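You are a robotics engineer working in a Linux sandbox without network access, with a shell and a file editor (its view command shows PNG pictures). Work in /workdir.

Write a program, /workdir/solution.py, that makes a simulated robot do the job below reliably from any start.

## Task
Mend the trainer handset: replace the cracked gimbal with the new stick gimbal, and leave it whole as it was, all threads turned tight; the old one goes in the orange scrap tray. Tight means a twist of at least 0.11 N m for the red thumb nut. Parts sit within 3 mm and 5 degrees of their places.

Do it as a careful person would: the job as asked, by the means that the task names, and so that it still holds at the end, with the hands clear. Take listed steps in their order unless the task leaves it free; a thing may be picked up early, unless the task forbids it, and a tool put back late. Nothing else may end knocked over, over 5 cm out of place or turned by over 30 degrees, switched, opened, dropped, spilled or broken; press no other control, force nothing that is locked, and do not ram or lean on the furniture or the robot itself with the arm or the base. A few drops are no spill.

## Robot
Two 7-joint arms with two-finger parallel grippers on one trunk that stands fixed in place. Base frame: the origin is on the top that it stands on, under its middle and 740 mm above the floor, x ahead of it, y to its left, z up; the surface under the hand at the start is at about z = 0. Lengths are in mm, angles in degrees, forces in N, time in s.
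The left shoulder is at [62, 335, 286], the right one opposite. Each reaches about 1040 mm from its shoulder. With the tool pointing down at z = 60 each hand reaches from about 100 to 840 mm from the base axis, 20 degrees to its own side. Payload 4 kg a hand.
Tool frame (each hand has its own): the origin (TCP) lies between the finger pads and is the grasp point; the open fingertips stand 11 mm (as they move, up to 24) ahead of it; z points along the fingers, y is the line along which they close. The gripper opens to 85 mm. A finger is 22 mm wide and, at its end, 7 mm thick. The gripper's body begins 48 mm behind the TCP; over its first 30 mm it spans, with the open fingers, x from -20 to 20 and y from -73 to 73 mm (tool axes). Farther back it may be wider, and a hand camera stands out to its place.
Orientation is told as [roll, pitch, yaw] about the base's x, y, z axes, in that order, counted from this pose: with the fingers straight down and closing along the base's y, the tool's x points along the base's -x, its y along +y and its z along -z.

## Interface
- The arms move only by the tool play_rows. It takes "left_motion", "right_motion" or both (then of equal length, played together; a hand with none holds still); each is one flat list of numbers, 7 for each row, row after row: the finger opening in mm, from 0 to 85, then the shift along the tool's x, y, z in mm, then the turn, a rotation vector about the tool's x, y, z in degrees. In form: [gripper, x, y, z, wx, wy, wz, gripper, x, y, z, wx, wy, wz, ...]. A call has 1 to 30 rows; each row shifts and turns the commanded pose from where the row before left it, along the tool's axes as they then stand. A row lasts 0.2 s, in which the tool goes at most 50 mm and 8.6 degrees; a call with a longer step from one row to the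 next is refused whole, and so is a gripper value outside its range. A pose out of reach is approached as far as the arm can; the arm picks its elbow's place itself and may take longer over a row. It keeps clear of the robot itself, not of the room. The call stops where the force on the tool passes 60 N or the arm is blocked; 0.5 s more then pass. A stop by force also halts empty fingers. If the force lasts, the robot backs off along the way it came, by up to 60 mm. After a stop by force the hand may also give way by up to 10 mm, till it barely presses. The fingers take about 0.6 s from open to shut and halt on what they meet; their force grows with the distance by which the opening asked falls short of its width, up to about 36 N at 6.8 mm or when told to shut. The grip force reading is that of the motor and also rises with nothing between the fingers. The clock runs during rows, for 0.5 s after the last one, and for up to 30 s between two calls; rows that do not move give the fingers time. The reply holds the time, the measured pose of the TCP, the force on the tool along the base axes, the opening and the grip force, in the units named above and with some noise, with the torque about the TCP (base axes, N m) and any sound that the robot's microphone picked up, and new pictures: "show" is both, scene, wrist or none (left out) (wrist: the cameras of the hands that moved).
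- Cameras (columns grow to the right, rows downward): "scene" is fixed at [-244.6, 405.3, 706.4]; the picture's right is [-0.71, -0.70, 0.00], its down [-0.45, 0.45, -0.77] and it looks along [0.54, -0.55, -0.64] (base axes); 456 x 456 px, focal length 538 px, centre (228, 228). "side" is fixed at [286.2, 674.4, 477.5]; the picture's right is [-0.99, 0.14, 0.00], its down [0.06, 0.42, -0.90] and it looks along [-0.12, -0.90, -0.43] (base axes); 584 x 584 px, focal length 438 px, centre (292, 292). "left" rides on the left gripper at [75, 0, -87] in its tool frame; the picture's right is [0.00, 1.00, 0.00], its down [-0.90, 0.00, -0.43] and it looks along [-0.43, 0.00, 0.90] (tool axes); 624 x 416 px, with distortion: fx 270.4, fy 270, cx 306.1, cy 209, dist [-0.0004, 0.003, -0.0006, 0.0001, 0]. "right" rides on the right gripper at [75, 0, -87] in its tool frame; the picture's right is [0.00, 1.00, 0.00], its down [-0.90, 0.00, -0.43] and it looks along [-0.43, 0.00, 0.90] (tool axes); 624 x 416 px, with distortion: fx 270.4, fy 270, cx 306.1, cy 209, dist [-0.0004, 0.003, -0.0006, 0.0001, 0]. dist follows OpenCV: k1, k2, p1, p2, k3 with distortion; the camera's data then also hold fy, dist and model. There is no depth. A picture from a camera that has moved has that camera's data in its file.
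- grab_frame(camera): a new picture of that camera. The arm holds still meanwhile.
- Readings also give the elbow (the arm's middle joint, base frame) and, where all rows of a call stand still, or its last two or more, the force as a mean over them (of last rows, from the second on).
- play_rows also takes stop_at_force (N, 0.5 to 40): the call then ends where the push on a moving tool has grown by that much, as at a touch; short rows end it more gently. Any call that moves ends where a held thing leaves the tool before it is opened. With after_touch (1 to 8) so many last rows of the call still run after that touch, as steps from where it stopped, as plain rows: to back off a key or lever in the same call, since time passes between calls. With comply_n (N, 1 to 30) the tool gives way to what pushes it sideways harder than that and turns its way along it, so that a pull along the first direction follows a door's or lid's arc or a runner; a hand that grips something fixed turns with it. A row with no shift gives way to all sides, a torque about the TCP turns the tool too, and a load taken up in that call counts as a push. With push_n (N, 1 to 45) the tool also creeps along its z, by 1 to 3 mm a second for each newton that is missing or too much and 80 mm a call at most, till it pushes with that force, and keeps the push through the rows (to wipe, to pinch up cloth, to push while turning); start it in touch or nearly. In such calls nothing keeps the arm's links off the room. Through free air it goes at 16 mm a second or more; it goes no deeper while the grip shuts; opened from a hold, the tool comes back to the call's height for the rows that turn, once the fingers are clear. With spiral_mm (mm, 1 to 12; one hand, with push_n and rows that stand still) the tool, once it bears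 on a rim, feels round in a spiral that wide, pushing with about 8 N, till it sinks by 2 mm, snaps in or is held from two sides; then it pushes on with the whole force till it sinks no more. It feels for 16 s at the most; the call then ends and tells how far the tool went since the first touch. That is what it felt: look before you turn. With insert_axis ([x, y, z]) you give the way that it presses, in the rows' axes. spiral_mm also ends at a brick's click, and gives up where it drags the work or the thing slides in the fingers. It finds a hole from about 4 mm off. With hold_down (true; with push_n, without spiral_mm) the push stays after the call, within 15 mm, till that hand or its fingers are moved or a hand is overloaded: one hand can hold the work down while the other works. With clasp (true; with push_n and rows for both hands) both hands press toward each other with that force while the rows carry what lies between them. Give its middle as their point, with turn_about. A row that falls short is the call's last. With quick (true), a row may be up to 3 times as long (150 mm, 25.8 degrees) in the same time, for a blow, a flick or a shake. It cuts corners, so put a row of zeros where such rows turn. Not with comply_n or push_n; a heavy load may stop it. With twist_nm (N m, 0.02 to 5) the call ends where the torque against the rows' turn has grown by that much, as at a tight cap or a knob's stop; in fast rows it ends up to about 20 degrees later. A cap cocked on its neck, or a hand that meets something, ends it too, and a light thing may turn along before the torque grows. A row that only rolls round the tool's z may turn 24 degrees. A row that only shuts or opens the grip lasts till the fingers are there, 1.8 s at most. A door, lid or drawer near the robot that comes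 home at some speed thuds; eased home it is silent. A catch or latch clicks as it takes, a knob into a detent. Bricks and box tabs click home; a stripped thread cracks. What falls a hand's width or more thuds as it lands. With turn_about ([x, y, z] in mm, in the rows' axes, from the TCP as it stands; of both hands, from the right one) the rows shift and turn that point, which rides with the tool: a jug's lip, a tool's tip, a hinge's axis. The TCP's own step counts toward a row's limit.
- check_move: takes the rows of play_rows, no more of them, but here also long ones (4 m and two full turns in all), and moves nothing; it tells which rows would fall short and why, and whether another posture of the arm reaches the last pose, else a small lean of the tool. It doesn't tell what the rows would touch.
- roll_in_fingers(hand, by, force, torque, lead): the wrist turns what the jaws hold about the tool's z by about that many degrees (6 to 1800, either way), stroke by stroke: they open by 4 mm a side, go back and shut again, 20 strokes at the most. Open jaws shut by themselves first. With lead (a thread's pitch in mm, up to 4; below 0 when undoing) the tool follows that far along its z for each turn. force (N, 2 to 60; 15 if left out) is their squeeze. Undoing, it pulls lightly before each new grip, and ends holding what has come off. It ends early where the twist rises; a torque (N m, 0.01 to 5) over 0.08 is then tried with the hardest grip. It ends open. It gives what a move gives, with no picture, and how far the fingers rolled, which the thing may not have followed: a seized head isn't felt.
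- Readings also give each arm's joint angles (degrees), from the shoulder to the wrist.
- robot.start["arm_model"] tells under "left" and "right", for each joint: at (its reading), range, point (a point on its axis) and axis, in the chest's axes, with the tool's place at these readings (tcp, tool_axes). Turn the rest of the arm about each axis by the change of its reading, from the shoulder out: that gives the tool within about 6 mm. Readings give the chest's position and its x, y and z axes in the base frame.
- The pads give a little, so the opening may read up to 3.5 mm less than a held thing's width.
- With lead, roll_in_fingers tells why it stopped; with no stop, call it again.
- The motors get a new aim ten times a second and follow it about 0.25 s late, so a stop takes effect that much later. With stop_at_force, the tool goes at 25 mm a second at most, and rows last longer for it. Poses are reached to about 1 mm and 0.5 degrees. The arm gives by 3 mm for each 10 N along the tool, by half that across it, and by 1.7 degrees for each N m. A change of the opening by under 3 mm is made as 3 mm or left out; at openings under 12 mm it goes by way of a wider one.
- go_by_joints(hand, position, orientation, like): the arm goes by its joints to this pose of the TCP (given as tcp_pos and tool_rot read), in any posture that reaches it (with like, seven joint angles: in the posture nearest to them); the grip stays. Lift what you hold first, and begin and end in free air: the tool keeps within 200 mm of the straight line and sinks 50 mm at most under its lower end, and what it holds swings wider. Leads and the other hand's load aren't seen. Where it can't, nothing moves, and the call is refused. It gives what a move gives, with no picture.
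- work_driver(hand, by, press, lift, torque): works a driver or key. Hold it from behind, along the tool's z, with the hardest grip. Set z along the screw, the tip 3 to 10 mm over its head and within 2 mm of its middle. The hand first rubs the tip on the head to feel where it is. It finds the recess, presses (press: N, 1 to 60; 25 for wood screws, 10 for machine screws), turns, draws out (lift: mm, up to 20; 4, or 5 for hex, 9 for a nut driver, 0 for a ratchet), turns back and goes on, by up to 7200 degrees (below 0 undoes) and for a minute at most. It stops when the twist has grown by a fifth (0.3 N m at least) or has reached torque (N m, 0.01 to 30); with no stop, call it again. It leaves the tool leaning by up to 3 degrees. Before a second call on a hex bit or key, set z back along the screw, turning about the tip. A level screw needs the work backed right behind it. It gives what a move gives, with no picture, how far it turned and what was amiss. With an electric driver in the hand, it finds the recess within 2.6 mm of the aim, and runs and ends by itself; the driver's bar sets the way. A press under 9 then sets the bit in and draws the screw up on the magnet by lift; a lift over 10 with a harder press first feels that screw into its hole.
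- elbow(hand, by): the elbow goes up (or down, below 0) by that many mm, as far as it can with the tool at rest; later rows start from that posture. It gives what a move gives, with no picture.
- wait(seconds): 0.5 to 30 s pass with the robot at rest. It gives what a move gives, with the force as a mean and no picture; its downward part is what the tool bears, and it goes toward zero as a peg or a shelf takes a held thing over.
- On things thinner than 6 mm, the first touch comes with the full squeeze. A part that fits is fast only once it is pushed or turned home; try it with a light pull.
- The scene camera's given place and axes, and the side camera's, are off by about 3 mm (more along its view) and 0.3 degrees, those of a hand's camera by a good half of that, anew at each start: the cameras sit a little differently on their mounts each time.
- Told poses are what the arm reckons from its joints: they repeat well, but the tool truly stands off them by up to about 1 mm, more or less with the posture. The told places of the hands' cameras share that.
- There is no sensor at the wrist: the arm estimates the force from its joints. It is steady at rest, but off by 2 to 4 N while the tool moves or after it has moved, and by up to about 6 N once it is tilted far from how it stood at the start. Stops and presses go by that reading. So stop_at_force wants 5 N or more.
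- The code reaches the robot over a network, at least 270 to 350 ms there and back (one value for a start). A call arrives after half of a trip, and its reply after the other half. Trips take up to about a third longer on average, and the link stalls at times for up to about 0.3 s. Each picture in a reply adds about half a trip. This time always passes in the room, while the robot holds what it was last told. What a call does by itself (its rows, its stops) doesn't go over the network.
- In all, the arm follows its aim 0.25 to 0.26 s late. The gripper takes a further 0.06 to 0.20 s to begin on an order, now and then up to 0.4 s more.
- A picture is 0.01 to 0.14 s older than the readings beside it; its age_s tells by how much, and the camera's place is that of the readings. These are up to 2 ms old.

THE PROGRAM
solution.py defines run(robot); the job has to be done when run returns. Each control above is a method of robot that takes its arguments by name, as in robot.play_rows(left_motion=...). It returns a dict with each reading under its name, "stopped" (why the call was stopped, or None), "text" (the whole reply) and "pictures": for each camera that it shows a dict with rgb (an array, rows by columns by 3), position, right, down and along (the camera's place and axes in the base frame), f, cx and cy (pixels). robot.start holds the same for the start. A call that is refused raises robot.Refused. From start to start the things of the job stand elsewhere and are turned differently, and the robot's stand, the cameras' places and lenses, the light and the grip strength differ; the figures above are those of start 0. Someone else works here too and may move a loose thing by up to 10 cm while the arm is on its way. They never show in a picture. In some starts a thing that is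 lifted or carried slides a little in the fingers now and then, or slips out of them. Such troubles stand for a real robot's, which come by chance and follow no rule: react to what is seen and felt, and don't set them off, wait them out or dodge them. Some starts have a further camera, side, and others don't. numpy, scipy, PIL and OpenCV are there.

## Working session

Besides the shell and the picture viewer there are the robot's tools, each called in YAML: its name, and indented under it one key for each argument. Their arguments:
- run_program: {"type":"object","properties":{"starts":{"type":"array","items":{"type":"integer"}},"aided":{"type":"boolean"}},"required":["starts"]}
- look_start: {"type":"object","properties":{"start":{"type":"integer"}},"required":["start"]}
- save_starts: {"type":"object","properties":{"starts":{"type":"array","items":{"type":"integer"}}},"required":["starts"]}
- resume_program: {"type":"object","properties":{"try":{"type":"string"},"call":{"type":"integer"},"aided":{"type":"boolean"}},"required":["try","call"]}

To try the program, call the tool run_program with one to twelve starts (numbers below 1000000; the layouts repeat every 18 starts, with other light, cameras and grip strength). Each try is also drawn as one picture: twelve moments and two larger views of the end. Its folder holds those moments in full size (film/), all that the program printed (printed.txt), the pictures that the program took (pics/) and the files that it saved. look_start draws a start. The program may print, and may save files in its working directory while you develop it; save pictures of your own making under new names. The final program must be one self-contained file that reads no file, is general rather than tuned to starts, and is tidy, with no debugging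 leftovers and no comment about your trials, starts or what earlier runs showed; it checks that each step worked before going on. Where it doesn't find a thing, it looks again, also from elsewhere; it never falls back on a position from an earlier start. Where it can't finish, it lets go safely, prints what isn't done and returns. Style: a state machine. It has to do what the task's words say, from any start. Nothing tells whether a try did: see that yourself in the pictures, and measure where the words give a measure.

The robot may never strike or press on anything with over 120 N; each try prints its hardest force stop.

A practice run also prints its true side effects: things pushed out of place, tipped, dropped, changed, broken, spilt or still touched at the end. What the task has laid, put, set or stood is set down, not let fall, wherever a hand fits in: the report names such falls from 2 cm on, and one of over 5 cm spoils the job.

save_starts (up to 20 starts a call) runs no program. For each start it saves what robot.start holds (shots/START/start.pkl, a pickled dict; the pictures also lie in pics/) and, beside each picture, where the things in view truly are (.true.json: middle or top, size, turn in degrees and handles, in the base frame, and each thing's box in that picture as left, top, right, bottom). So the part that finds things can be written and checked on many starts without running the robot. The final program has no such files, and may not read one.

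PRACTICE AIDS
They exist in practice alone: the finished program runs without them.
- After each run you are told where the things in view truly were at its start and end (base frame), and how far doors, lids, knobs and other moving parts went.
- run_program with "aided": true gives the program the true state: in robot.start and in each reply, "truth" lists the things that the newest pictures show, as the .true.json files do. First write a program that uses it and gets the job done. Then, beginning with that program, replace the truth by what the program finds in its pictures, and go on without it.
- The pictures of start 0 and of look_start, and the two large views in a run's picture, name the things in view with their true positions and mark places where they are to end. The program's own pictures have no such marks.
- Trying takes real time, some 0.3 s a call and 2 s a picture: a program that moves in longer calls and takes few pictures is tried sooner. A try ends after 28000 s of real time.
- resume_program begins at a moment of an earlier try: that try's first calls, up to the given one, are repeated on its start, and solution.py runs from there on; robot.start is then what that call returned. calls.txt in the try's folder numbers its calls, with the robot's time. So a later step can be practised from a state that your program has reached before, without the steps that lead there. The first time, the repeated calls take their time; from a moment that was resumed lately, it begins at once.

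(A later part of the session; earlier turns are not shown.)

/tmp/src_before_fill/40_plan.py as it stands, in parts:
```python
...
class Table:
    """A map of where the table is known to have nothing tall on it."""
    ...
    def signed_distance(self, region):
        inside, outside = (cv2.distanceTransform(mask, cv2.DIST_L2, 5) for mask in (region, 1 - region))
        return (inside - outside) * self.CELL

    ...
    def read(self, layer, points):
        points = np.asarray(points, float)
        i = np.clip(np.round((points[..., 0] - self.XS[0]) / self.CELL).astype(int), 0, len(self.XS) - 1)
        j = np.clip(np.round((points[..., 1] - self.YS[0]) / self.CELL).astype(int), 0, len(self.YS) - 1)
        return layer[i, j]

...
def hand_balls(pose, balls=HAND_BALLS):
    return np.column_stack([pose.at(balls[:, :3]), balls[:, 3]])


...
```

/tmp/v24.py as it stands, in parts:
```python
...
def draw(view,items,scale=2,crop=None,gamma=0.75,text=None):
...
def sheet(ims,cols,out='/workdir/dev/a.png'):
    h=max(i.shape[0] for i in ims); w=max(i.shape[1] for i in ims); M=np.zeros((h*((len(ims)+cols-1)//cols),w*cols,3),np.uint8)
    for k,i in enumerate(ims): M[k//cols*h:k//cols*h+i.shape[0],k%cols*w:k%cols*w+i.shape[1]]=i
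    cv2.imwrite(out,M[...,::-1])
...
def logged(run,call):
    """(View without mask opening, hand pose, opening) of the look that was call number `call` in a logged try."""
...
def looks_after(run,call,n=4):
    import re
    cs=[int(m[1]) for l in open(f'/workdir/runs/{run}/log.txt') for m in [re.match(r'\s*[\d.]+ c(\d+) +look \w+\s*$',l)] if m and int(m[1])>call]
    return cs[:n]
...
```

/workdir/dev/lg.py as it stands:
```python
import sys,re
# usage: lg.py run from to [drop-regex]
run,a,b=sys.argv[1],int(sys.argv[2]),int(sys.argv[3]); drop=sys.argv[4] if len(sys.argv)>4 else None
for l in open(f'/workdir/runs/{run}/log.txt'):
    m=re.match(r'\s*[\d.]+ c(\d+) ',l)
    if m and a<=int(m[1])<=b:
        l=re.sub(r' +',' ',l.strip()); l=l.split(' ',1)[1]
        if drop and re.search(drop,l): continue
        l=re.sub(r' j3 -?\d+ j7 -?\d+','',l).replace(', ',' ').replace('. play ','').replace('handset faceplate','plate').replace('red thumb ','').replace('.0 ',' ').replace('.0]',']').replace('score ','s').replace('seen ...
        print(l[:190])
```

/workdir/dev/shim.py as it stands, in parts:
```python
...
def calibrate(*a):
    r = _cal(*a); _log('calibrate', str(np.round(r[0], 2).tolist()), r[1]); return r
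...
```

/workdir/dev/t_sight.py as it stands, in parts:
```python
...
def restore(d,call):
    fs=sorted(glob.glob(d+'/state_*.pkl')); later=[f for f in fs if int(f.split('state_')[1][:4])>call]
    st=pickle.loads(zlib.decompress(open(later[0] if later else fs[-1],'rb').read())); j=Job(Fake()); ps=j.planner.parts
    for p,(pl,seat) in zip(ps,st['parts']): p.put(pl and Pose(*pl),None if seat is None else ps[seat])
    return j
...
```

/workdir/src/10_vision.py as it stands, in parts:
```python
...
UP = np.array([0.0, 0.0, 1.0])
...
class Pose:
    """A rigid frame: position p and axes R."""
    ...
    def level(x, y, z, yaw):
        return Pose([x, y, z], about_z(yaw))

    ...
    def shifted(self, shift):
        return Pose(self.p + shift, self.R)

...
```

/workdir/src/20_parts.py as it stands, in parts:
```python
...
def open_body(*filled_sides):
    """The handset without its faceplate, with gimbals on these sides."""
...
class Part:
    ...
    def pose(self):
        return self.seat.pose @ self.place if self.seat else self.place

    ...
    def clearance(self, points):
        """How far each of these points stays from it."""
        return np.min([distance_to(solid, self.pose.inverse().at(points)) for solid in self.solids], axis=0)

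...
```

View /workdir/dev/a.png

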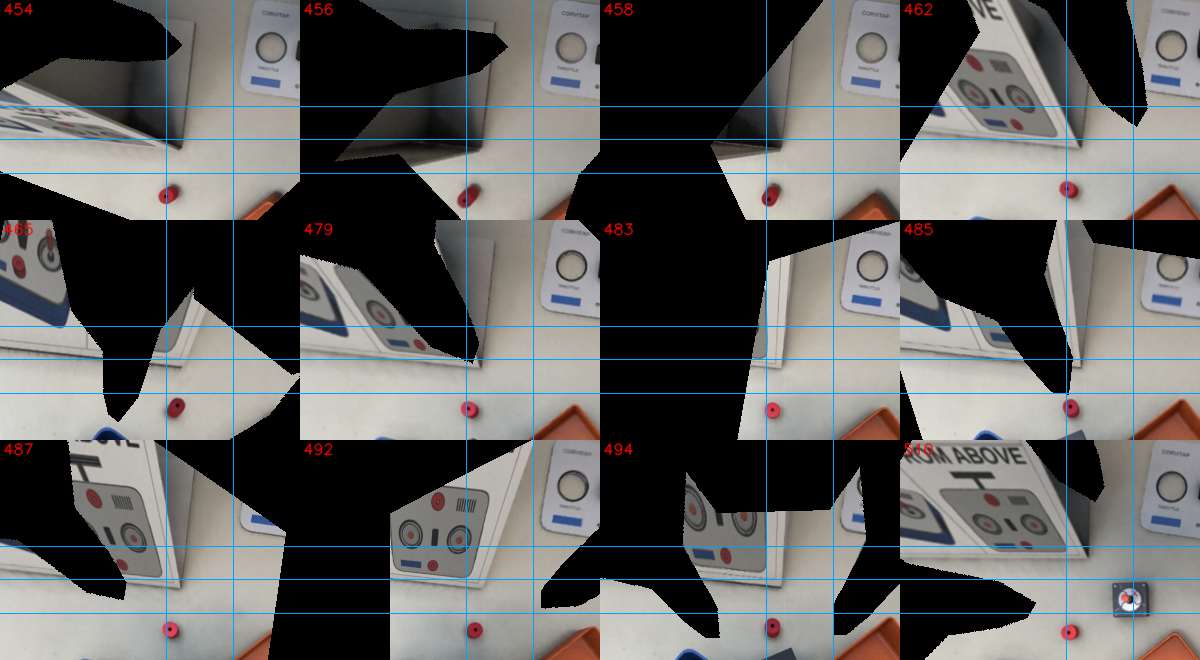

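```bash
cd /workdir && python dev/lg.py 025_start14 442 454 'go_b|TRUE' | cut -c1-130; cat > /tmp/x.py <<'E'
exec(open('/workdir/dev/t_sight.py').read().split("if __name__")[0])
def restore_all(d,call):
    j=restore(d,call); fs=sorted(glob.glob(d+'/state_*.pkl')); st=pickle.loads(zlib.decompress(open([f for f in fs if int(f.split('state_')[1][:4])<=call][-1],'rb').read()))
    t=Table.__new__(Table); sh=(len(t.XS),len(t.YS)); un=lambda b:np.unpackbits(np.frombuffer(b,np.uint8))[:sh[0]*sh[1]].reshape(sh)
    t.room,t.indoors=(t.signed_distance(un(b)) for b in st['table']); j.planner.table=t
    for a,s in zip(j.arms,st['arms']): a.stow_joints=np.array(s[3])
    return j
j=restore_all('runs/025_start7',500); t=j.planner.table
P=Pose([440.6,-200.4,34],Rotation.from_euler('xyz',[0,-40,-178.5],degrees=True).as_matrix())
for dz in (0,14,60,116):
    b=hand_balls(P.shifted(dz*UP)); print(dz,'clear',t.clearance(b),'\n',np.c_[b,t.read(t.room,b)].round().astype(int)[[2,3,4,5,6,7,8,9]].tolist())
print('room along x=480:',[int(t.read(t.room,[480,y])) for y in range(-200,-90,10)])
run='025_start14'
cs=[c for c in looks_after(run,442,4)]; views=[logged(run,c)[0] for c in cs]
for v in views: v.camera=v.told; v.doubt=3; v.slack=1.7
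sh=open_body(-1.0); m,pose=calibrate(views,sh,Pose.level(201,-48,0,-87)); print(cs,m,pose.p)
sheet([draw(v,[(sh,pose)],1) for v in views],2)
E
python /tmp/x.py
```

```text
c442 r 1 [350.7 -281.3 81.1] [-0.5 0 -134.1] F [1 -0.8 -1.6] M 0 w 22.4
c443 r 3 [349.8 -280.8 147.1] [0.1 0.1 -133.5] F [0.6 0 -1.7] M -0.12 w 22.4
c443 retrieve cracked gimbal
c443 travel left <202.8 -47.8 175 y-29.3>
c446 l 1 [202.7 -47.4 175.3] [-0.1 -0.2 -29.5] F [1.1 -2.3 -0.3] M 0.41 w 85.1
c447 look left
c447 travel left <202.8 -47.8 125 y61.7>
c449 look left
c449 travel left <202.8 -47.8 175 y159.7>
c450 l 1 [202.4 -47.3 150.4] [-0.1 -0.1 61.9] F [0.3 -3.6 -0.5] M 0.13 w 85.1
c452 look left
c452 travel left <202.8 -47.8 125 y-109.3>
c454 look left
c454 fit BODY <199.3 -47.4 0 y-86.7> d [-0.6 -3.5 0. ] [0. 0. 0.1] s0.93 v1.00
c454 fit BODY <199.5 -49.8 0 y-87.4> d [2.4 0.1 0. ] [ 0. 0. -0.7] s0.76 v0.98
c454 fit BODY <202.5 -48.3 0 y-86.8> d [-1.3 3.1 0. ] [0. 0. 0.5] s0.83 v1.00
c454 fit BODY <201.7 -46.7 0 y-86.6> d [-1.7 -0.7 0. ] [0. 0. 0.3] s0.75 v0.99
c454 calibrate [2.89 2.85 -4.27 0.35 -0.51 -0.29] <201.1 -48.1 0 y-86.7>
c454 find_fallen cracked gimbal
c454 travel left <351.1 -281.3 225 y-24.5>
0 clear 11.377481457181275 
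 [[477, -244, 76, 28, 95], [475, -154, 76, 28, 14], [508, -199, 114, 42, 42], [476, -199, 141, 26, 54], [565, -197, 58, 22, 35], [583, -225, 113, 22, 66], [582, -169, 113, 22, 10], [550, -198, 164, 48, 42]]
14 clear 16.044148123847933 
 [[477, -244, 90, 28, 95], [475, -154, 90, 28, 14], [508, -199, 128, 42, 42], [476, -199, 155, 26, 54], [565, -197, 72, 22, 35], [583, -225, 127, 22, 66], [582, -169, 127, 22, 10], [550, -198, 178, 48, 42]]
60 clear 31.37748145718127 
 [[477, -244, 136, 28, 95], [475, -154, 136, 28, 14], [508, -199, 174, 42, 42], [476, -199, 201, 26, 54], [565, -197, 118, 22, 35], [583, -225, 173, 22, 66], [582, -169, 173, 22, 10], [550, -198, 224, 48, 42]]
116 clear 50.04414812384793 
 [[477, -244, 192, 28, 95], [475, -154, 192, 28, 14], [508, -199, 230, 42, 42], [476, -199, 257, 26, 54], [565, -197, 174, 22, 35], [583, -225, 229, 22, 66], [582, -169, 229, 22, 10], [550, -198, 280, 48, 42]]
room along x=480: [52, 42, 32, 24, 15, 7, -5, -15, -25, -35, -39]
[447, 449, 452, 454] [ 2.94  3.03 -4.35  0.39 -0.53 -0.29] [200.97 -48.1    0.  ]
```

View /workdir/dev/a.png

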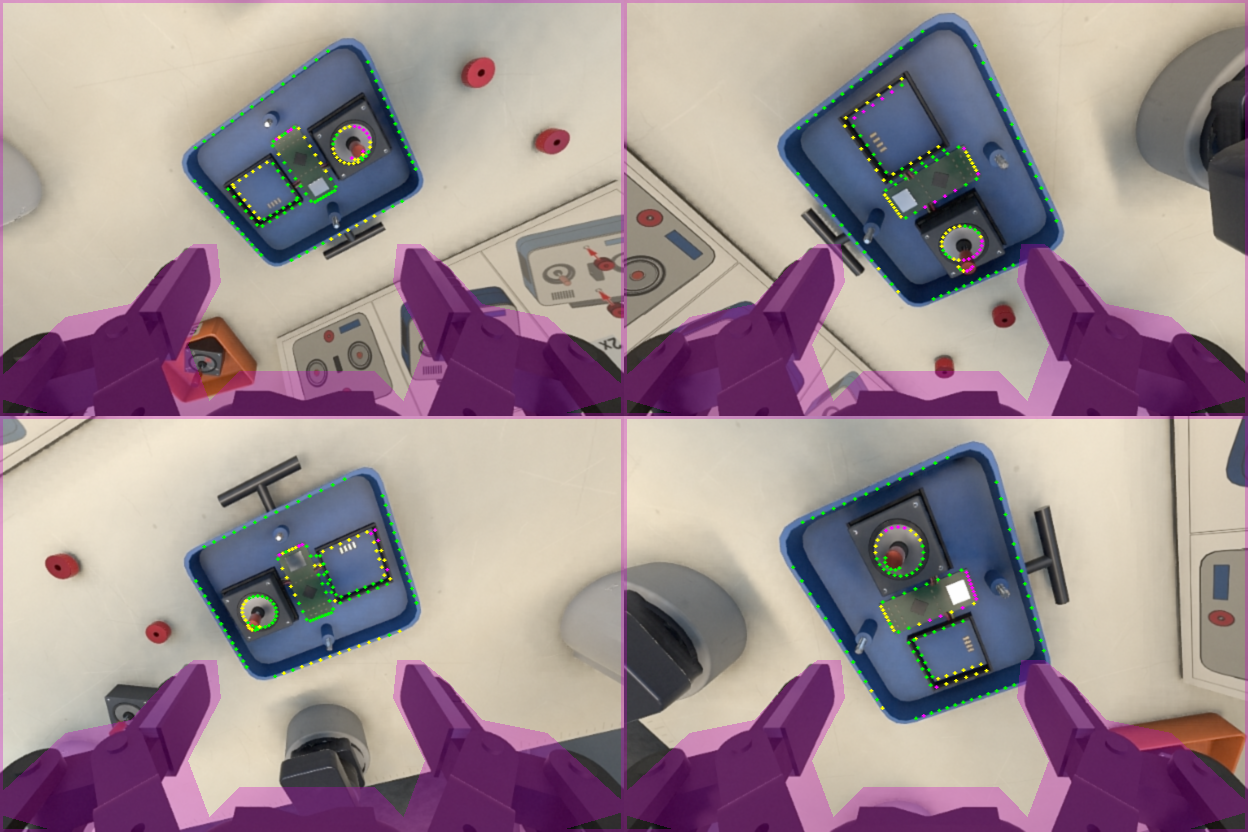

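```bash
cd /workdir; wc -l src/*; cat src/00_head* src/10_vision*
```

```text
   29 src/00_head.py
  477 src/10_vision.py
  253 src/20_parts.py
  235 src/30_arm.py
  310 src/40_plan.py
  360 src/50_worker.py
  395 src/60_job.py
 2059 total
"""Mend the trainer handset: swap its cracked gimbal for the new one.

The job is a state machine (class Job). Every part is found by fitting its
edges to the hand cameras' pictures, is looked at again just before it is
gripped, and is measured in the fingers before it is fitted.
"""

import collections
import contextlib
import enum
import functools
import itertools
import math

import cv2
import numpy as np
from scipy.ndimage import maximum_filter1d
from scipy.optimize import least_squares
from scipy.spatial.transform import Rotation


class Setback(Exception):
    """A step did not come off; it may be tried again."""


class NoWay(Setback):
    """The robot refused a move, and nothing has moved."""


# ---------------------------------------------------------------- geometry

TOOL_DOWN = np.diag([-1.0, 1.0, -1.0])
UP = np.array([0.0, 0.0, 1.0])


def wrap(angle, period=360.0):
    return (angle + period / 2) % period - period / 2


def rotation(vector):
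    """Matrix of a rotation vector given in degrees."""
    return Rotation.from_rotvec(vector, degrees=True).as_matrix()


def about_z(angle):
    return rotation([0.0, 0.0, angle])


def turn_of(matrix):
    return Rotation.from_matrix(matrix).as_rotvec(degrees=True)


def heading(vector):
    return math.degrees(math.atan2(vector[1], vector[0]))


def flat(vector):
    return math.hypot(vector[0], vector[1])


def tilted(tilts, spins=(0,), step=12.0):
    """Turns that tilt by these angles toward all sides, each after these spins about the vertical."""
    return [about_z(toward) @ rotation([0, tilt, 0]) @ about_z(spin) for tilt in tilts for spin in spins
            for toward in np.linspace(0, 360, round(360 / step * math.sin(math.radians(tilt))) or 1, endpoint=False)]


class Pose:
    """A rigid frame: position p and axes R."""

    def __init__(self, p, R):
        self.p, self.R = np.array(p, float), np.array(R, float)

    @staticmethod
    def level(x, y, z, yaw):
        return Pose([x, y, z], about_z(yaw))

    def __matmul__(self, other):
        return Pose(self.p + self.R @ other.p, self.R @ other.R)

    def inverse(self):
        return Pose(-self.R.T @ self.p, self.R.T)

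    def at(self, points):
        return np.asarray(points, float) @ self.R.T + self.p

    def shifted(self, shift):
        return Pose(self.p + shift, self.R)

    def at_height(self, z):
        return Pose([self.p[0], self.p[1], z], self.R)

    def turned(self, angle):
        """The same place, turned about the vertical."""
        return Pose(self.p, about_z(angle) @ self.R)

    def nudged(self, change):
        """Shifted and turned along its own axes."""
        return self @ Pose(change[:3], rotation(change[3:]))

    @property
    def yaw(self):
        return heading([self.R[0, 0] + self.R[1, 1], self.R[1, 0] - self.R[0, 1]])

    @property
    def tilt(self):
        return math.degrees(math.acos(np.clip(self.R[2, 2], -1, 1)))


HERE = Pose.level(0, 0, 0, 0)


# ---------------------------------------------------------------- pictures

RED, GREEN, BLUE, GREY, TINTED, REDNESS, NOT_RED = range(7)
OUT_OF_SIGHT = -9999

# Half of the gripper's own outline in a hand camera (tangents), by opening.
GRIPPER_OUTLINE = {
    0: [(0, .06), (.05, .06), (.11, .12), (.13, .26), (.32, .29), (1.2, .95), (0, .95), (0, .3), (0, .2)],
    48: [(.185, .085), (.245, .085), (.31, .14), (.39, .26), (.60, .30), (1.2, .80), (.19, .95), (.215, .45), (.165, .22)],
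    85: [(.335, .13), (.42, .13), (.52, .21), (.65, .35), (.89, .40), (1.2, .68), (.27, .95), (.44, .50), (.32, .27)],
}
PALM_OUTLINE = [(0, .60), (.25, .60), (.40, .75), (.40, .95), (0, .95)]


class View:
    """A picture with its camera, and which of its pixels show the room."""

    def __init__(self, picture, opening, mount=None):
        """The mount is how the camera truly sits, once that is known."""
        rgb = cv2.GaussianBlur(np.asarray(picture["rgb"], np.float32), (0, 0), 0.6)
        self.image = rgb
        axes = np.array([picture["right"], picture["down"], picture["along"]], float).T
        self.told = Pose(picture["position"], axes)
        self.camera = self.told if mount is None else self.told.nudged(mount)
        self.slack = 1.7 if mount is None else 1.1    # mm by which an edge may seem out of place
        self.doubt = 3.0 if mount is None else 0.0    # mm by which the camera may sit off its told place
        self.focal = np.array([picture["f"], picture.get("fy", picture["f"])], float)
        self.centre = np.array([picture["cx"], picture["cy"]], float)
        self.dist = np.array(picture.get("dist", np.zeros(5)), float)
        self.clear = np.zeros(rgb.shape[:2], np.uint8)
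        self.clear[3:-3, 3:-3] = 1
        self.hide_gripper(opening)

    def hide_gripper(self, opening):
        table = np.array(list(GRIPPER_OUTLINE.values()))
        finger = np.apply_along_axis(lambda v: np.interp(opening, list(GRIPPER_OUTLINE), v), 0, table)
        for outline in (finger, np.array(PALM_OUTLINE)):
            for side in (-1, 1):
                corners = outline * [side, 1] * self.focal + self.centre
                cv2.fillPoly(self.clear, [np.round(corners).astype(np.int32)], 0)

    def hide(self, body, *windows):
        """Leave out what lies behind a convex body, but for its windows; each is a set of points."""
        shown = np.ones_like(self.clear)
        for points in (body, *windows):
            pixels = self.project(points)
            pixels = np.round(pixels[pixels[:, 0] > OUT_OF_SIGHT]).astype(np.int32)
            if len(pixels):
                cv2.fillPoly(shown, [cv2.convexHull(pixels)], int(points is not body))
        self.clear &= cv2.erode(shown, np.ones((3, 3)))

    def covers(self, body, points):
        """Which points lie well inside the outline of a convex body."""
        corners = cv2.convexHull(self.project(body).astype(np.float32))[:, 0]
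        outward = across(np.roll(corners, -1, axis=0) - corners, corners - corners.mean(axis=0))
        return np.max(self.project(points) @ outward.T - np.sum(corners * outward, axis=1), axis=1) < -1.2

    def project(self, points, camera=None):
        camera = camera or self.camera
        local = (np.asarray(points, float) - camera.p) @ camera.R
        depth = np.maximum(local[..., 2], 1.0)
        x, y = local[..., 0] / depth, local[..., 1] / depth
        r2 = x * x + y * y
        k1, k2, p1, p2, k3 = self.dist
        gain = 1 + r2 * (k1 + r2 * (k2 + r2 * k3))
        u = x * gain + 2 * p1 * x * y + p2 * (r2 + 2 * x * x)
        v = y * gain + p1 * (r2 + 2 * y * y) + 2 * p2 * x * y
        pixels = np.stack([u, v], axis=-1) * self.focal + self.centre
        pixels[(local[..., 2] < 20) | (r2 > 4)] = OUT_OF_SIGHT
        return pixels

    def sample(self, pixels):
        """Colours at these pixels, and whether each is in clear view."""
        grid = np.asarray(pixels, np.float32).reshape(len(pixels), -1, 2)
        colours = cv2.remap(self.image, grid, None, cv2.INTER_LINEAR)
        seen = cv2.remap(self.clear, grid, None, cv2.INTER_NEAREST) > 0
        red, green, blue = np.moveaxis(colours, 2, 0)
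        high, low = np.maximum(np.maximum(red, green), blue), np.minimum(np.minimum(red, green), blue)
        colours = np.dstack([colours, (red + green + blue) / 3, 2 * high - low,
                             np.maximum(100 + red - 1.1 * green, 0), np.maximum(20 + green - 0.3 * red, 0)])
        return colours.reshape(pixels.shape[:-1] + (-1,)), seen.reshape(pixels.shape[:-1])

    def from_above(self, xs, ys, z):
        """The picture as a map of the level z: rows follow x, columns y."""
        x, y = np.meshgrid(xs, ys, indexing="ij")
        return self.sample(self.project(np.stack([x, y, np.full(x.shape, z)], axis=-1)))


def is_dull(colours):
    """How far, from 0 to 1, colours are a dark grey."""
    high, low = colours[..., :3].max(axis=-1), colours[..., :3].min(axis=-1)
    return np.clip(3 - 8 * (high - low) / (high + 20), 0, 1) * np.clip((160 - high) / 40, 0, 1)


def is_red(colours):
    return np.clip(5 * colours[..., RED] / (colours[..., GREEN] + colours[..., BLUE] + 20) - 2.75, 0, 1)


# ---------------------------------------------------------------- shapes

# Kinds of level edge: the faces that meet there, as shares of its outward direction and of the vertical.
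MARK = (0, 1), (0, 0)
UNDERMARK = (0, -1), (0, 0)
FAR = (1, 0), (0, 1)      # a solid's top edge, which stands out on its far side
NEAR = (1, 0), (0, -1)    # its foot, which stands out on the near side


def circle(x, y, radius, count):
    angles = (np.arange(count) + 0.5) * 2 * np.pi / count
    outward = np.stack([np.cos(angles), np.sin(angles)], axis=1)
    return np.array([x, y]) + radius * outward, outward


COMPASS = circle(0, 0, 1, 48)[1]


def sides(corners, inset, count):
    """Points along a counter-clockwise polygon, away from its corners."""
    points, outward = [], []
    corners = np.array(corners, float)
    for a, b in zip(corners, np.roll(corners, -1, axis=0)):
        length = np.linalg.norm(b - a)
        along = (b - a) / length
        points += [a + along * s for s in np.linspace(inset, length - inset, count)]
        outward += [[along[1], -along[0]]] * count
    return np.array(points), np.array(outward)


def box(x, y, half_x, half_y, inset, count):
    return sides([(x - half_x, y - half_y), (x + half_x, y - half_y),
                  (x + half_x, y + half_y), (x - half_x, y + half_y)], inset, count)


def at_level(points, z):
    return np.column_stack([points, np.full(len(points), z)])


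def prism(corners, bottom, top):
    """An upright convex solid, given by its corners."""
    return np.vstack([at_level(corners, bottom), at_level(corners, top)])


def block(x, y, half_x, half_y, bottom, top):
    return prism([(x + i * half_x, y + j * half_y) for i in (-1, 1) for j in (-1, 1)], bottom, top)


def drum(x, y, radius, bottom, top):
    return prism(circle(x, y, radius, 12)[0], bottom, top)


def distance_to(solid, points):
    """How far points are outside an upright convex solid."""
    beside = np.max(points[:, :2] @ COMPASS.T - np.max(solid[:, :2] @ COMPASS.T, axis=0), axis=1)
    return np.max([beside, points[:, 2] - solid[:, 2].max(), solid[:, 2].min() - points[:, 2]], axis=0)


def edge_rows(*columns):
    """Rows of point, outward direction, tangent, two face normals, colour channel and contrast sign."""
    return np.hstack([np.broadcast_to(column, (len(columns[0]), np.shape(column)[-1])) for column in columns])


DARK, BRIGHT, EITHER = 1, -1, 0    # how the inside of an edge compares with the outside


def edge(outline, z, channel, inside=DARK, kind=MARK):
    """A level edge."""
    outward = at_level(outline[1], 0)
    faces = [out * outward + up * UP for out, up in kind]
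    return edge_rows(at_level(outline[0], z), outward + faces[1], np.cross(UP, outward), *faces, [channel, inside])


def flanks(radius, count, heights, channel, inside=DARK):
    """The upright edges of a regular prism, of which two stand out at a time."""
    points, outward = circle(0, 0, radius, count)
    outward = at_level(outward, 0)
    faces = [outward @ about_z(side * 180 / count) for side in (-1, 1)]
    return np.vstack([edge_rows(at_level(points, z), outward, UP, *faces, [channel, inside]) for z in heights])


class Shape:
    """The edges by which a part is known, in the part's own frame."""

    def __init__(self, period, *edges, solids=(), fills=(), guises=(np.eye(3),)):
        """The solids, the main one first, hide one another's edges; the guises are turns that a search may confuse.

        Each of the fills is a test of colour, and points inside the part at which it holds.
        """
        rows = np.vstack(edges)
        self.period, self.solids, self.fills = period, solids, fills
        self.points, self.outward, self.tangents = rows[:, :3], rows[:, 3:6], rows[:, 6:9]
        self.faces, self.channel, self.sign = rows[:, 9:15].reshape(-1, 2, 3), rows[:, 15].astype(int), rows[:, 16]
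        self.marks = ~self.faces[:, 1].any(axis=1)
        self.radius = np.hypot(rows[:, 0], rows[:, 1]).max()
        self.middle = solids[0].mean(axis=0) if solids else self.points.mean(axis=0) * UP
        self.guises = [Pose(self.middle - turn @ self.middle, turn) for turn in guises]

    def yaws(self, near, within=180.0):
        """The turns about the vertical that a search has to try."""
        half = min(within, self.period / 2)
        return near + np.arange(-half, half + 1, 4.0 if self.radius > 40 else 10.0)

    def shown(self, view, pose):
        """Which edge points stand out: one of their faces is toward the camera, and the other is not."""
        sight = pose.inverse().at(view.camera.p) - self.points
        facing = np.sum(self.faces * sight[:, None], axis=2) / np.linalg.norm(sight, axis=1, keepdims=True)
        shown = (facing.min(axis=1) < 0.02) & (facing.max(axis=1) > 0.12)
        for solid in self.solids:
            shown &= self.marks | ~view.covers(pose.at(solid), pose.at(self.points))
        return shown

    def filled(self, views, pose):
        """The share of its fills in view that have their colour."""
        shares = [1.0]
        for view, (test, points) in itertools.product(views, self.fills):
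            colours, seen = view.sample(view.project(pose.at(points)))
            behind = view.covers(pose.at(self.solids[0]), pose.at(points)) & (distance_to(self.solids[0], points) > 0)
            shares += test(colours)[seen & ~behind].tolist()
        return np.mean(shares)


Match = collections.namedtuple("Match", "view points pixels normals found shown")
Fit = collections.namedtuple("Fit", "pose score seen")


def across(tangents, outward):
    """Unit normals to tangents in a plane, on their outward side."""
    normals = np.stack([tangents[:, 1], -tangents[:, 0]], axis=1)
    normals /= np.linalg.norm(normals, axis=1, keepdims=True) + 1e-9
    return normals * np.sign(np.sum(normals * outward[:, :2], axis=1))[:, None]


def match_edges(view, shape, pose, reach):
    """Look for each visible edge point within reach pixels across the edge."""
    pixels, along, out = view.project(pose.at([shape.points, shape.points + shape.tangents, shape.points + shape.outward]))
    normals = across(along - pixels, out - pixels)
    steps = np.arange(-reach - 1.5, reach + 1.6, 0.5)
    colours, seen = view.sample(pixels[:, None] + steps[None, :, None] * normals[:, None])
    index = np.arange(len(pixels))
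    values = colours[index, :, shape.channel]
    slope = values[:, 4:] - values[:, :-4]
    slope = np.where(shape.sign[:, None], slope * shape.sign[:, None], np.abs(slope))
    slope *= seen[:, 4:] & seen[:, :-4]
    contrast = slope / (values[:, 4:] + values[:, :-4] + 30)
    inner, offsets = slope[:, 1:-1], steps[3:-3]
    peak = (inner >= slope[:, :-2]) & (inner > slope[:, 2:]) & (inner > 4) & (contrast[:, 1:-1] > 0.035)
    merit = peak * np.sqrt(np.abs(contrast[:, 1:-1])) * np.exp(-0.5 * (offsets / reach) ** 2)
    best = merit.argmax(axis=1)
    a, b, c = (slope[index, best + k] for k in range(3))
    offset = offsets[best] + 0.25 * (a - c) / np.minimum(a - 2 * b + c, -1e-6)
    middle, shown = len(steps) // 2, shape.shown(view, pose)
    visible = seen[:, middle - 3:middle + 4].all(axis=1) & shown
    found = merit[index, best] > 0
    pixels = pixels + (offset * found)[:, None] * normals
    return Match(view, shape.points[visible], pixels[visible], normals[visible], found[visible], shown.sum())


def edge_errors(match, pose, camera=None):
    if not match.found.any():
        return np.zeros(0)
    gaps = match.view.project(pose.at(match.points), camera) - match.pixels
    return np.sum(gaps * match.normals, axis=1)[match.found]


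def solve(errors, start, spread, scale):
    """Robust least squares, each unknown held to zero by its spread."""
    x = np.array(start, float)
    free = np.flatnonzero(spread)
    for _ in range(3):
        now = errors(x)
        slopes = np.array([(errors(x + 0.01 * np.eye(len(x))[i]) - now) / 0.01 for i in free])
        weighted = slopes / (1 + (now / scale) ** 2) ** 2
        prior = 1 / np.asarray(spread, float)[free] ** 2
        x[free] -= np.linalg.solve(weighted @ slopes.T + np.diag(prior), weighted @ now + prior * x[free])
    return x


ON_TABLE = (6, 6, 0, 0, 0, 6)
IN_SPACE = (5, 5, 5, 8, 8, 8)
IN_HAND = (5, 5, 5, 8, 8, 0)


def fit(views, shape, guess, spread=ON_TABLE, reaches=(7, 4, 2.5, 2)):
    """The pose near the guess at which the shape's edges lie on the pictures' edges.

    The score is the share of the edges in view that are found; seen is the share that is in view.
    """
    def seeming(x, view):
        return guess.nudged(x[:6]).shifted(view.doubt * view.camera.R @ x[6:])

    mount = np.array([0.7 * (len(views) > 1), 0.7 * (len(views) > 1), 1.0]) * any(view.doubt for view in views)
    change, spread = np.zeros(9), np.array([*spread[:5], spread[5] * (shape.period > 0), *mount])
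    for reach in reaches:
        matches = [match_edges(view, shape, seeming(change, view), reach) for view in views]
        change = solve(lambda x: np.concatenate([edge_errors(m, seeming(x, m.view)) for m in matches]),
                       change, spread, reach / 2)
    hits = visible = shown = 0
    for view in views:
        pose = seeming(change, view)
        scale = view.focal[0] / np.linalg.norm(view.camera.p - pose.p)
        tolerance = np.clip(view.slack * scale, 1.0, 1.45 * view.slack)
        match = match_edges(view, shape, pose, 2 if tolerance < 1.7 else 3)
        hits += np.sum(np.abs(edge_errors(match, pose)) < tolerance)
        visible, shown = visible + len(match.points), shown + match.shown
    pose = guess.nudged(change[:6])
    return Fit(pose, hits / max(visible, 20) * min(1.0, shape.filled(views, pose) / 0.75), visible / max(shown, 1))


def edge_strengths(view, xs, ys, z, channel, bins):
    """For each edge direction, how well each cell of the level z shows such an edge."""
    colours, seen = view.from_above(xs, ys, z)
    values = np.ascontiguousarray(colours[..., channel])
    scale = cv2.erode(seen.astype(np.uint8), np.ones((3, 3))) / (cv2.blur(values, (3, 3)) + 20)
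    along_x, along_y = (cv2.Sobel(values, -1, *order) * scale / 8 for order in ((0, 1), (1, 0)))
    size = np.hypot(along_x, along_y) + 1e-6
    strengths = []
    for angle in np.arange(bins) * 2 * np.pi / bins:
        agreement = (along_x * math.cos(angle) + along_y * math.sin(angle)) / size
        strength = np.maximum(agreement, 0) ** 8 * size ** 2 / (size ** 2 + 0.02 ** 2)
        strengths.append(cv2.GaussianBlur(strength.astype(np.float32), (0, 0), 0.8))
    return np.array(strengths)


def template(shape, attitude, cell, bins):
    """Cell, level, channel and direction of edge points that may stand out from above."""
    tangents, upward = shape.tangents @ attitude.R.T, shape.faces @ attitude.R[2]
    brighter = across(tangents, shape.outward @ attitude.R.T) * np.where(shape.sign == BRIGHT, -1, 1)[:, None]
    directions = np.round(np.arctan2(brighter[:, 1], brighter[:, 0]) * bins / (2 * np.pi)) % bins
    rows = np.column_stack([np.round(attitude.at(shape.points) / cell), shape.channel, directions]).astype(int)
    outlines = (upward.min(axis=1) < 0.25) & (upward.max(axis=1) > -0.25)
    rows = rows[np.where(shape.marks, upward[:, 0] > 0.5, outlines) & (np.abs(tangents[:, 2]) < 0.7)]
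    return rows[np.unique(np.linspace(0, len(rows) - 1, 90).astype(int))]


def search(views, shape, centre, within, attitudes, spread=ON_TABLE, free=None, count=5, cell=2.5, bins=16):
    """Fits of a shape near a centre, best first.

    The attitudes are the heights and turns to try; free tells at which points there is room for its middle.
    """
    attitudes = [attitude.shifted(-attitude.at(shape.middle) * [1, 1, 0]) for attitude in attitudes]
    templates = [template(shape, attitude, cell, bins) for attitude in attitudes]
    pad, size = max(np.abs(rows[:, :2]).max() for rows in templates) + 2, int(2 * within / cell)
    xs, ys = (middle - within + cell * np.arange(-pad, size + pad) for middle in centre[:2])
    places = np.stack(np.meshgrid(xs[pad:-pad], ys[pad:-pad], indexing="ij"), axis=-1)

    @functools.lru_cache(None)
    def layer(level, channel):
        return sum(edge_strengths(view, xs, ys, level * cell, channel, bins) for view in views)

    @functools.lru_cache(None)
    def filling(level, test):
        maps = (view.from_above(xs, ys, level * cell) for view in views)
        return np.mean([np.where(seen, test(colours), 0.7) for colours, seen in maps], axis=0) ** 2

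    @functools.lru_cache(None)
    def room(level):
        return free(at_level(places.reshape(-1, 2), level * cell)).reshape(size, size) if free else 1

    best, best_index = np.zeros((size, size), np.float32), np.zeros((size, size), int)
    for index, rows in enumerate(templates):
        total = np.zeros_like(best)
        for i, j, level, channel, direction in (rows + [pad, pad, 0, 0, 0]).tolist():
            total += layer(level, channel)[direction, i:i + size, j:j + size]
        for test, points in shape.fills:
            cells = np.round(attitudes[index].at(points) / cell).astype(int) + [pad, pad, 0]
            total *= 0.5 + np.mean([filling(level, test)[i:i + size, j:j + size] for i, j, level in cells.tolist()], axis=0)
        total *= room(round(attitudes[index].at(shape.middle)[2] / cell)) / (len(rows) + 10)
        best_index[total > best] = index
        best = np.maximum(best, total)
    fits = []
    for _ in range(count):
        i, j = np.unravel_index(best.argmax(), best.shape)
        guess = attitudes[best_index[i, j]].shifted([*places[i, j], 0])
        reach = np.clip(round(0.25 * shape.radius * views[0].focal[0] / np.linalg.norm(views[0].camera.p - guess.p)), 4, 9)
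        rough = [fit(views, shape, guess @ guise, spread, (reach, 4)) for guise in shape.guises]
        for start in sorted(rough, key=lambda f: -f.score)[:6]:
            found = fit(views, shape, start.pose, spread, (3, 2, 2))
            if not free or free(found.pose.at([shape.middle]))[0]:
                fits.append(found._replace(score=found.score * min(1.0, found.seen / 0.4)))
        cv2.circle(best, (int(j), int(i)), int(max(15, min(30, shape.radius)) / cell), 0, -1)
    return sorted(fits, key=lambda f: -f.score)


def calibrate(views, shape, guess):
    """How a hand camera truly sits on its mount, from views of one part from all round."""
    x = np.zeros(12)
    for reach in (6, 3, 2, 2):
        for view in views:
            view.camera = view.told.nudged(x[6:])
        matches = [match_edges(view, shape, guess.nudged(x[:6]), reach) for view in views]
        x = solve(lambda v: np.concatenate([edge_errors(m, guess.nudged(v[:6]), m.view.told.nudged(v[6:]))
                                            for m in matches]),
                  x, ON_TABLE + (3, 3, 5, 0.3, 0.3, 0.3), reach / 2)
    for view in views:
        view.camera = view.told.nudged(x[6:])
    return x[6:], guess.nudged(x[:6])
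```

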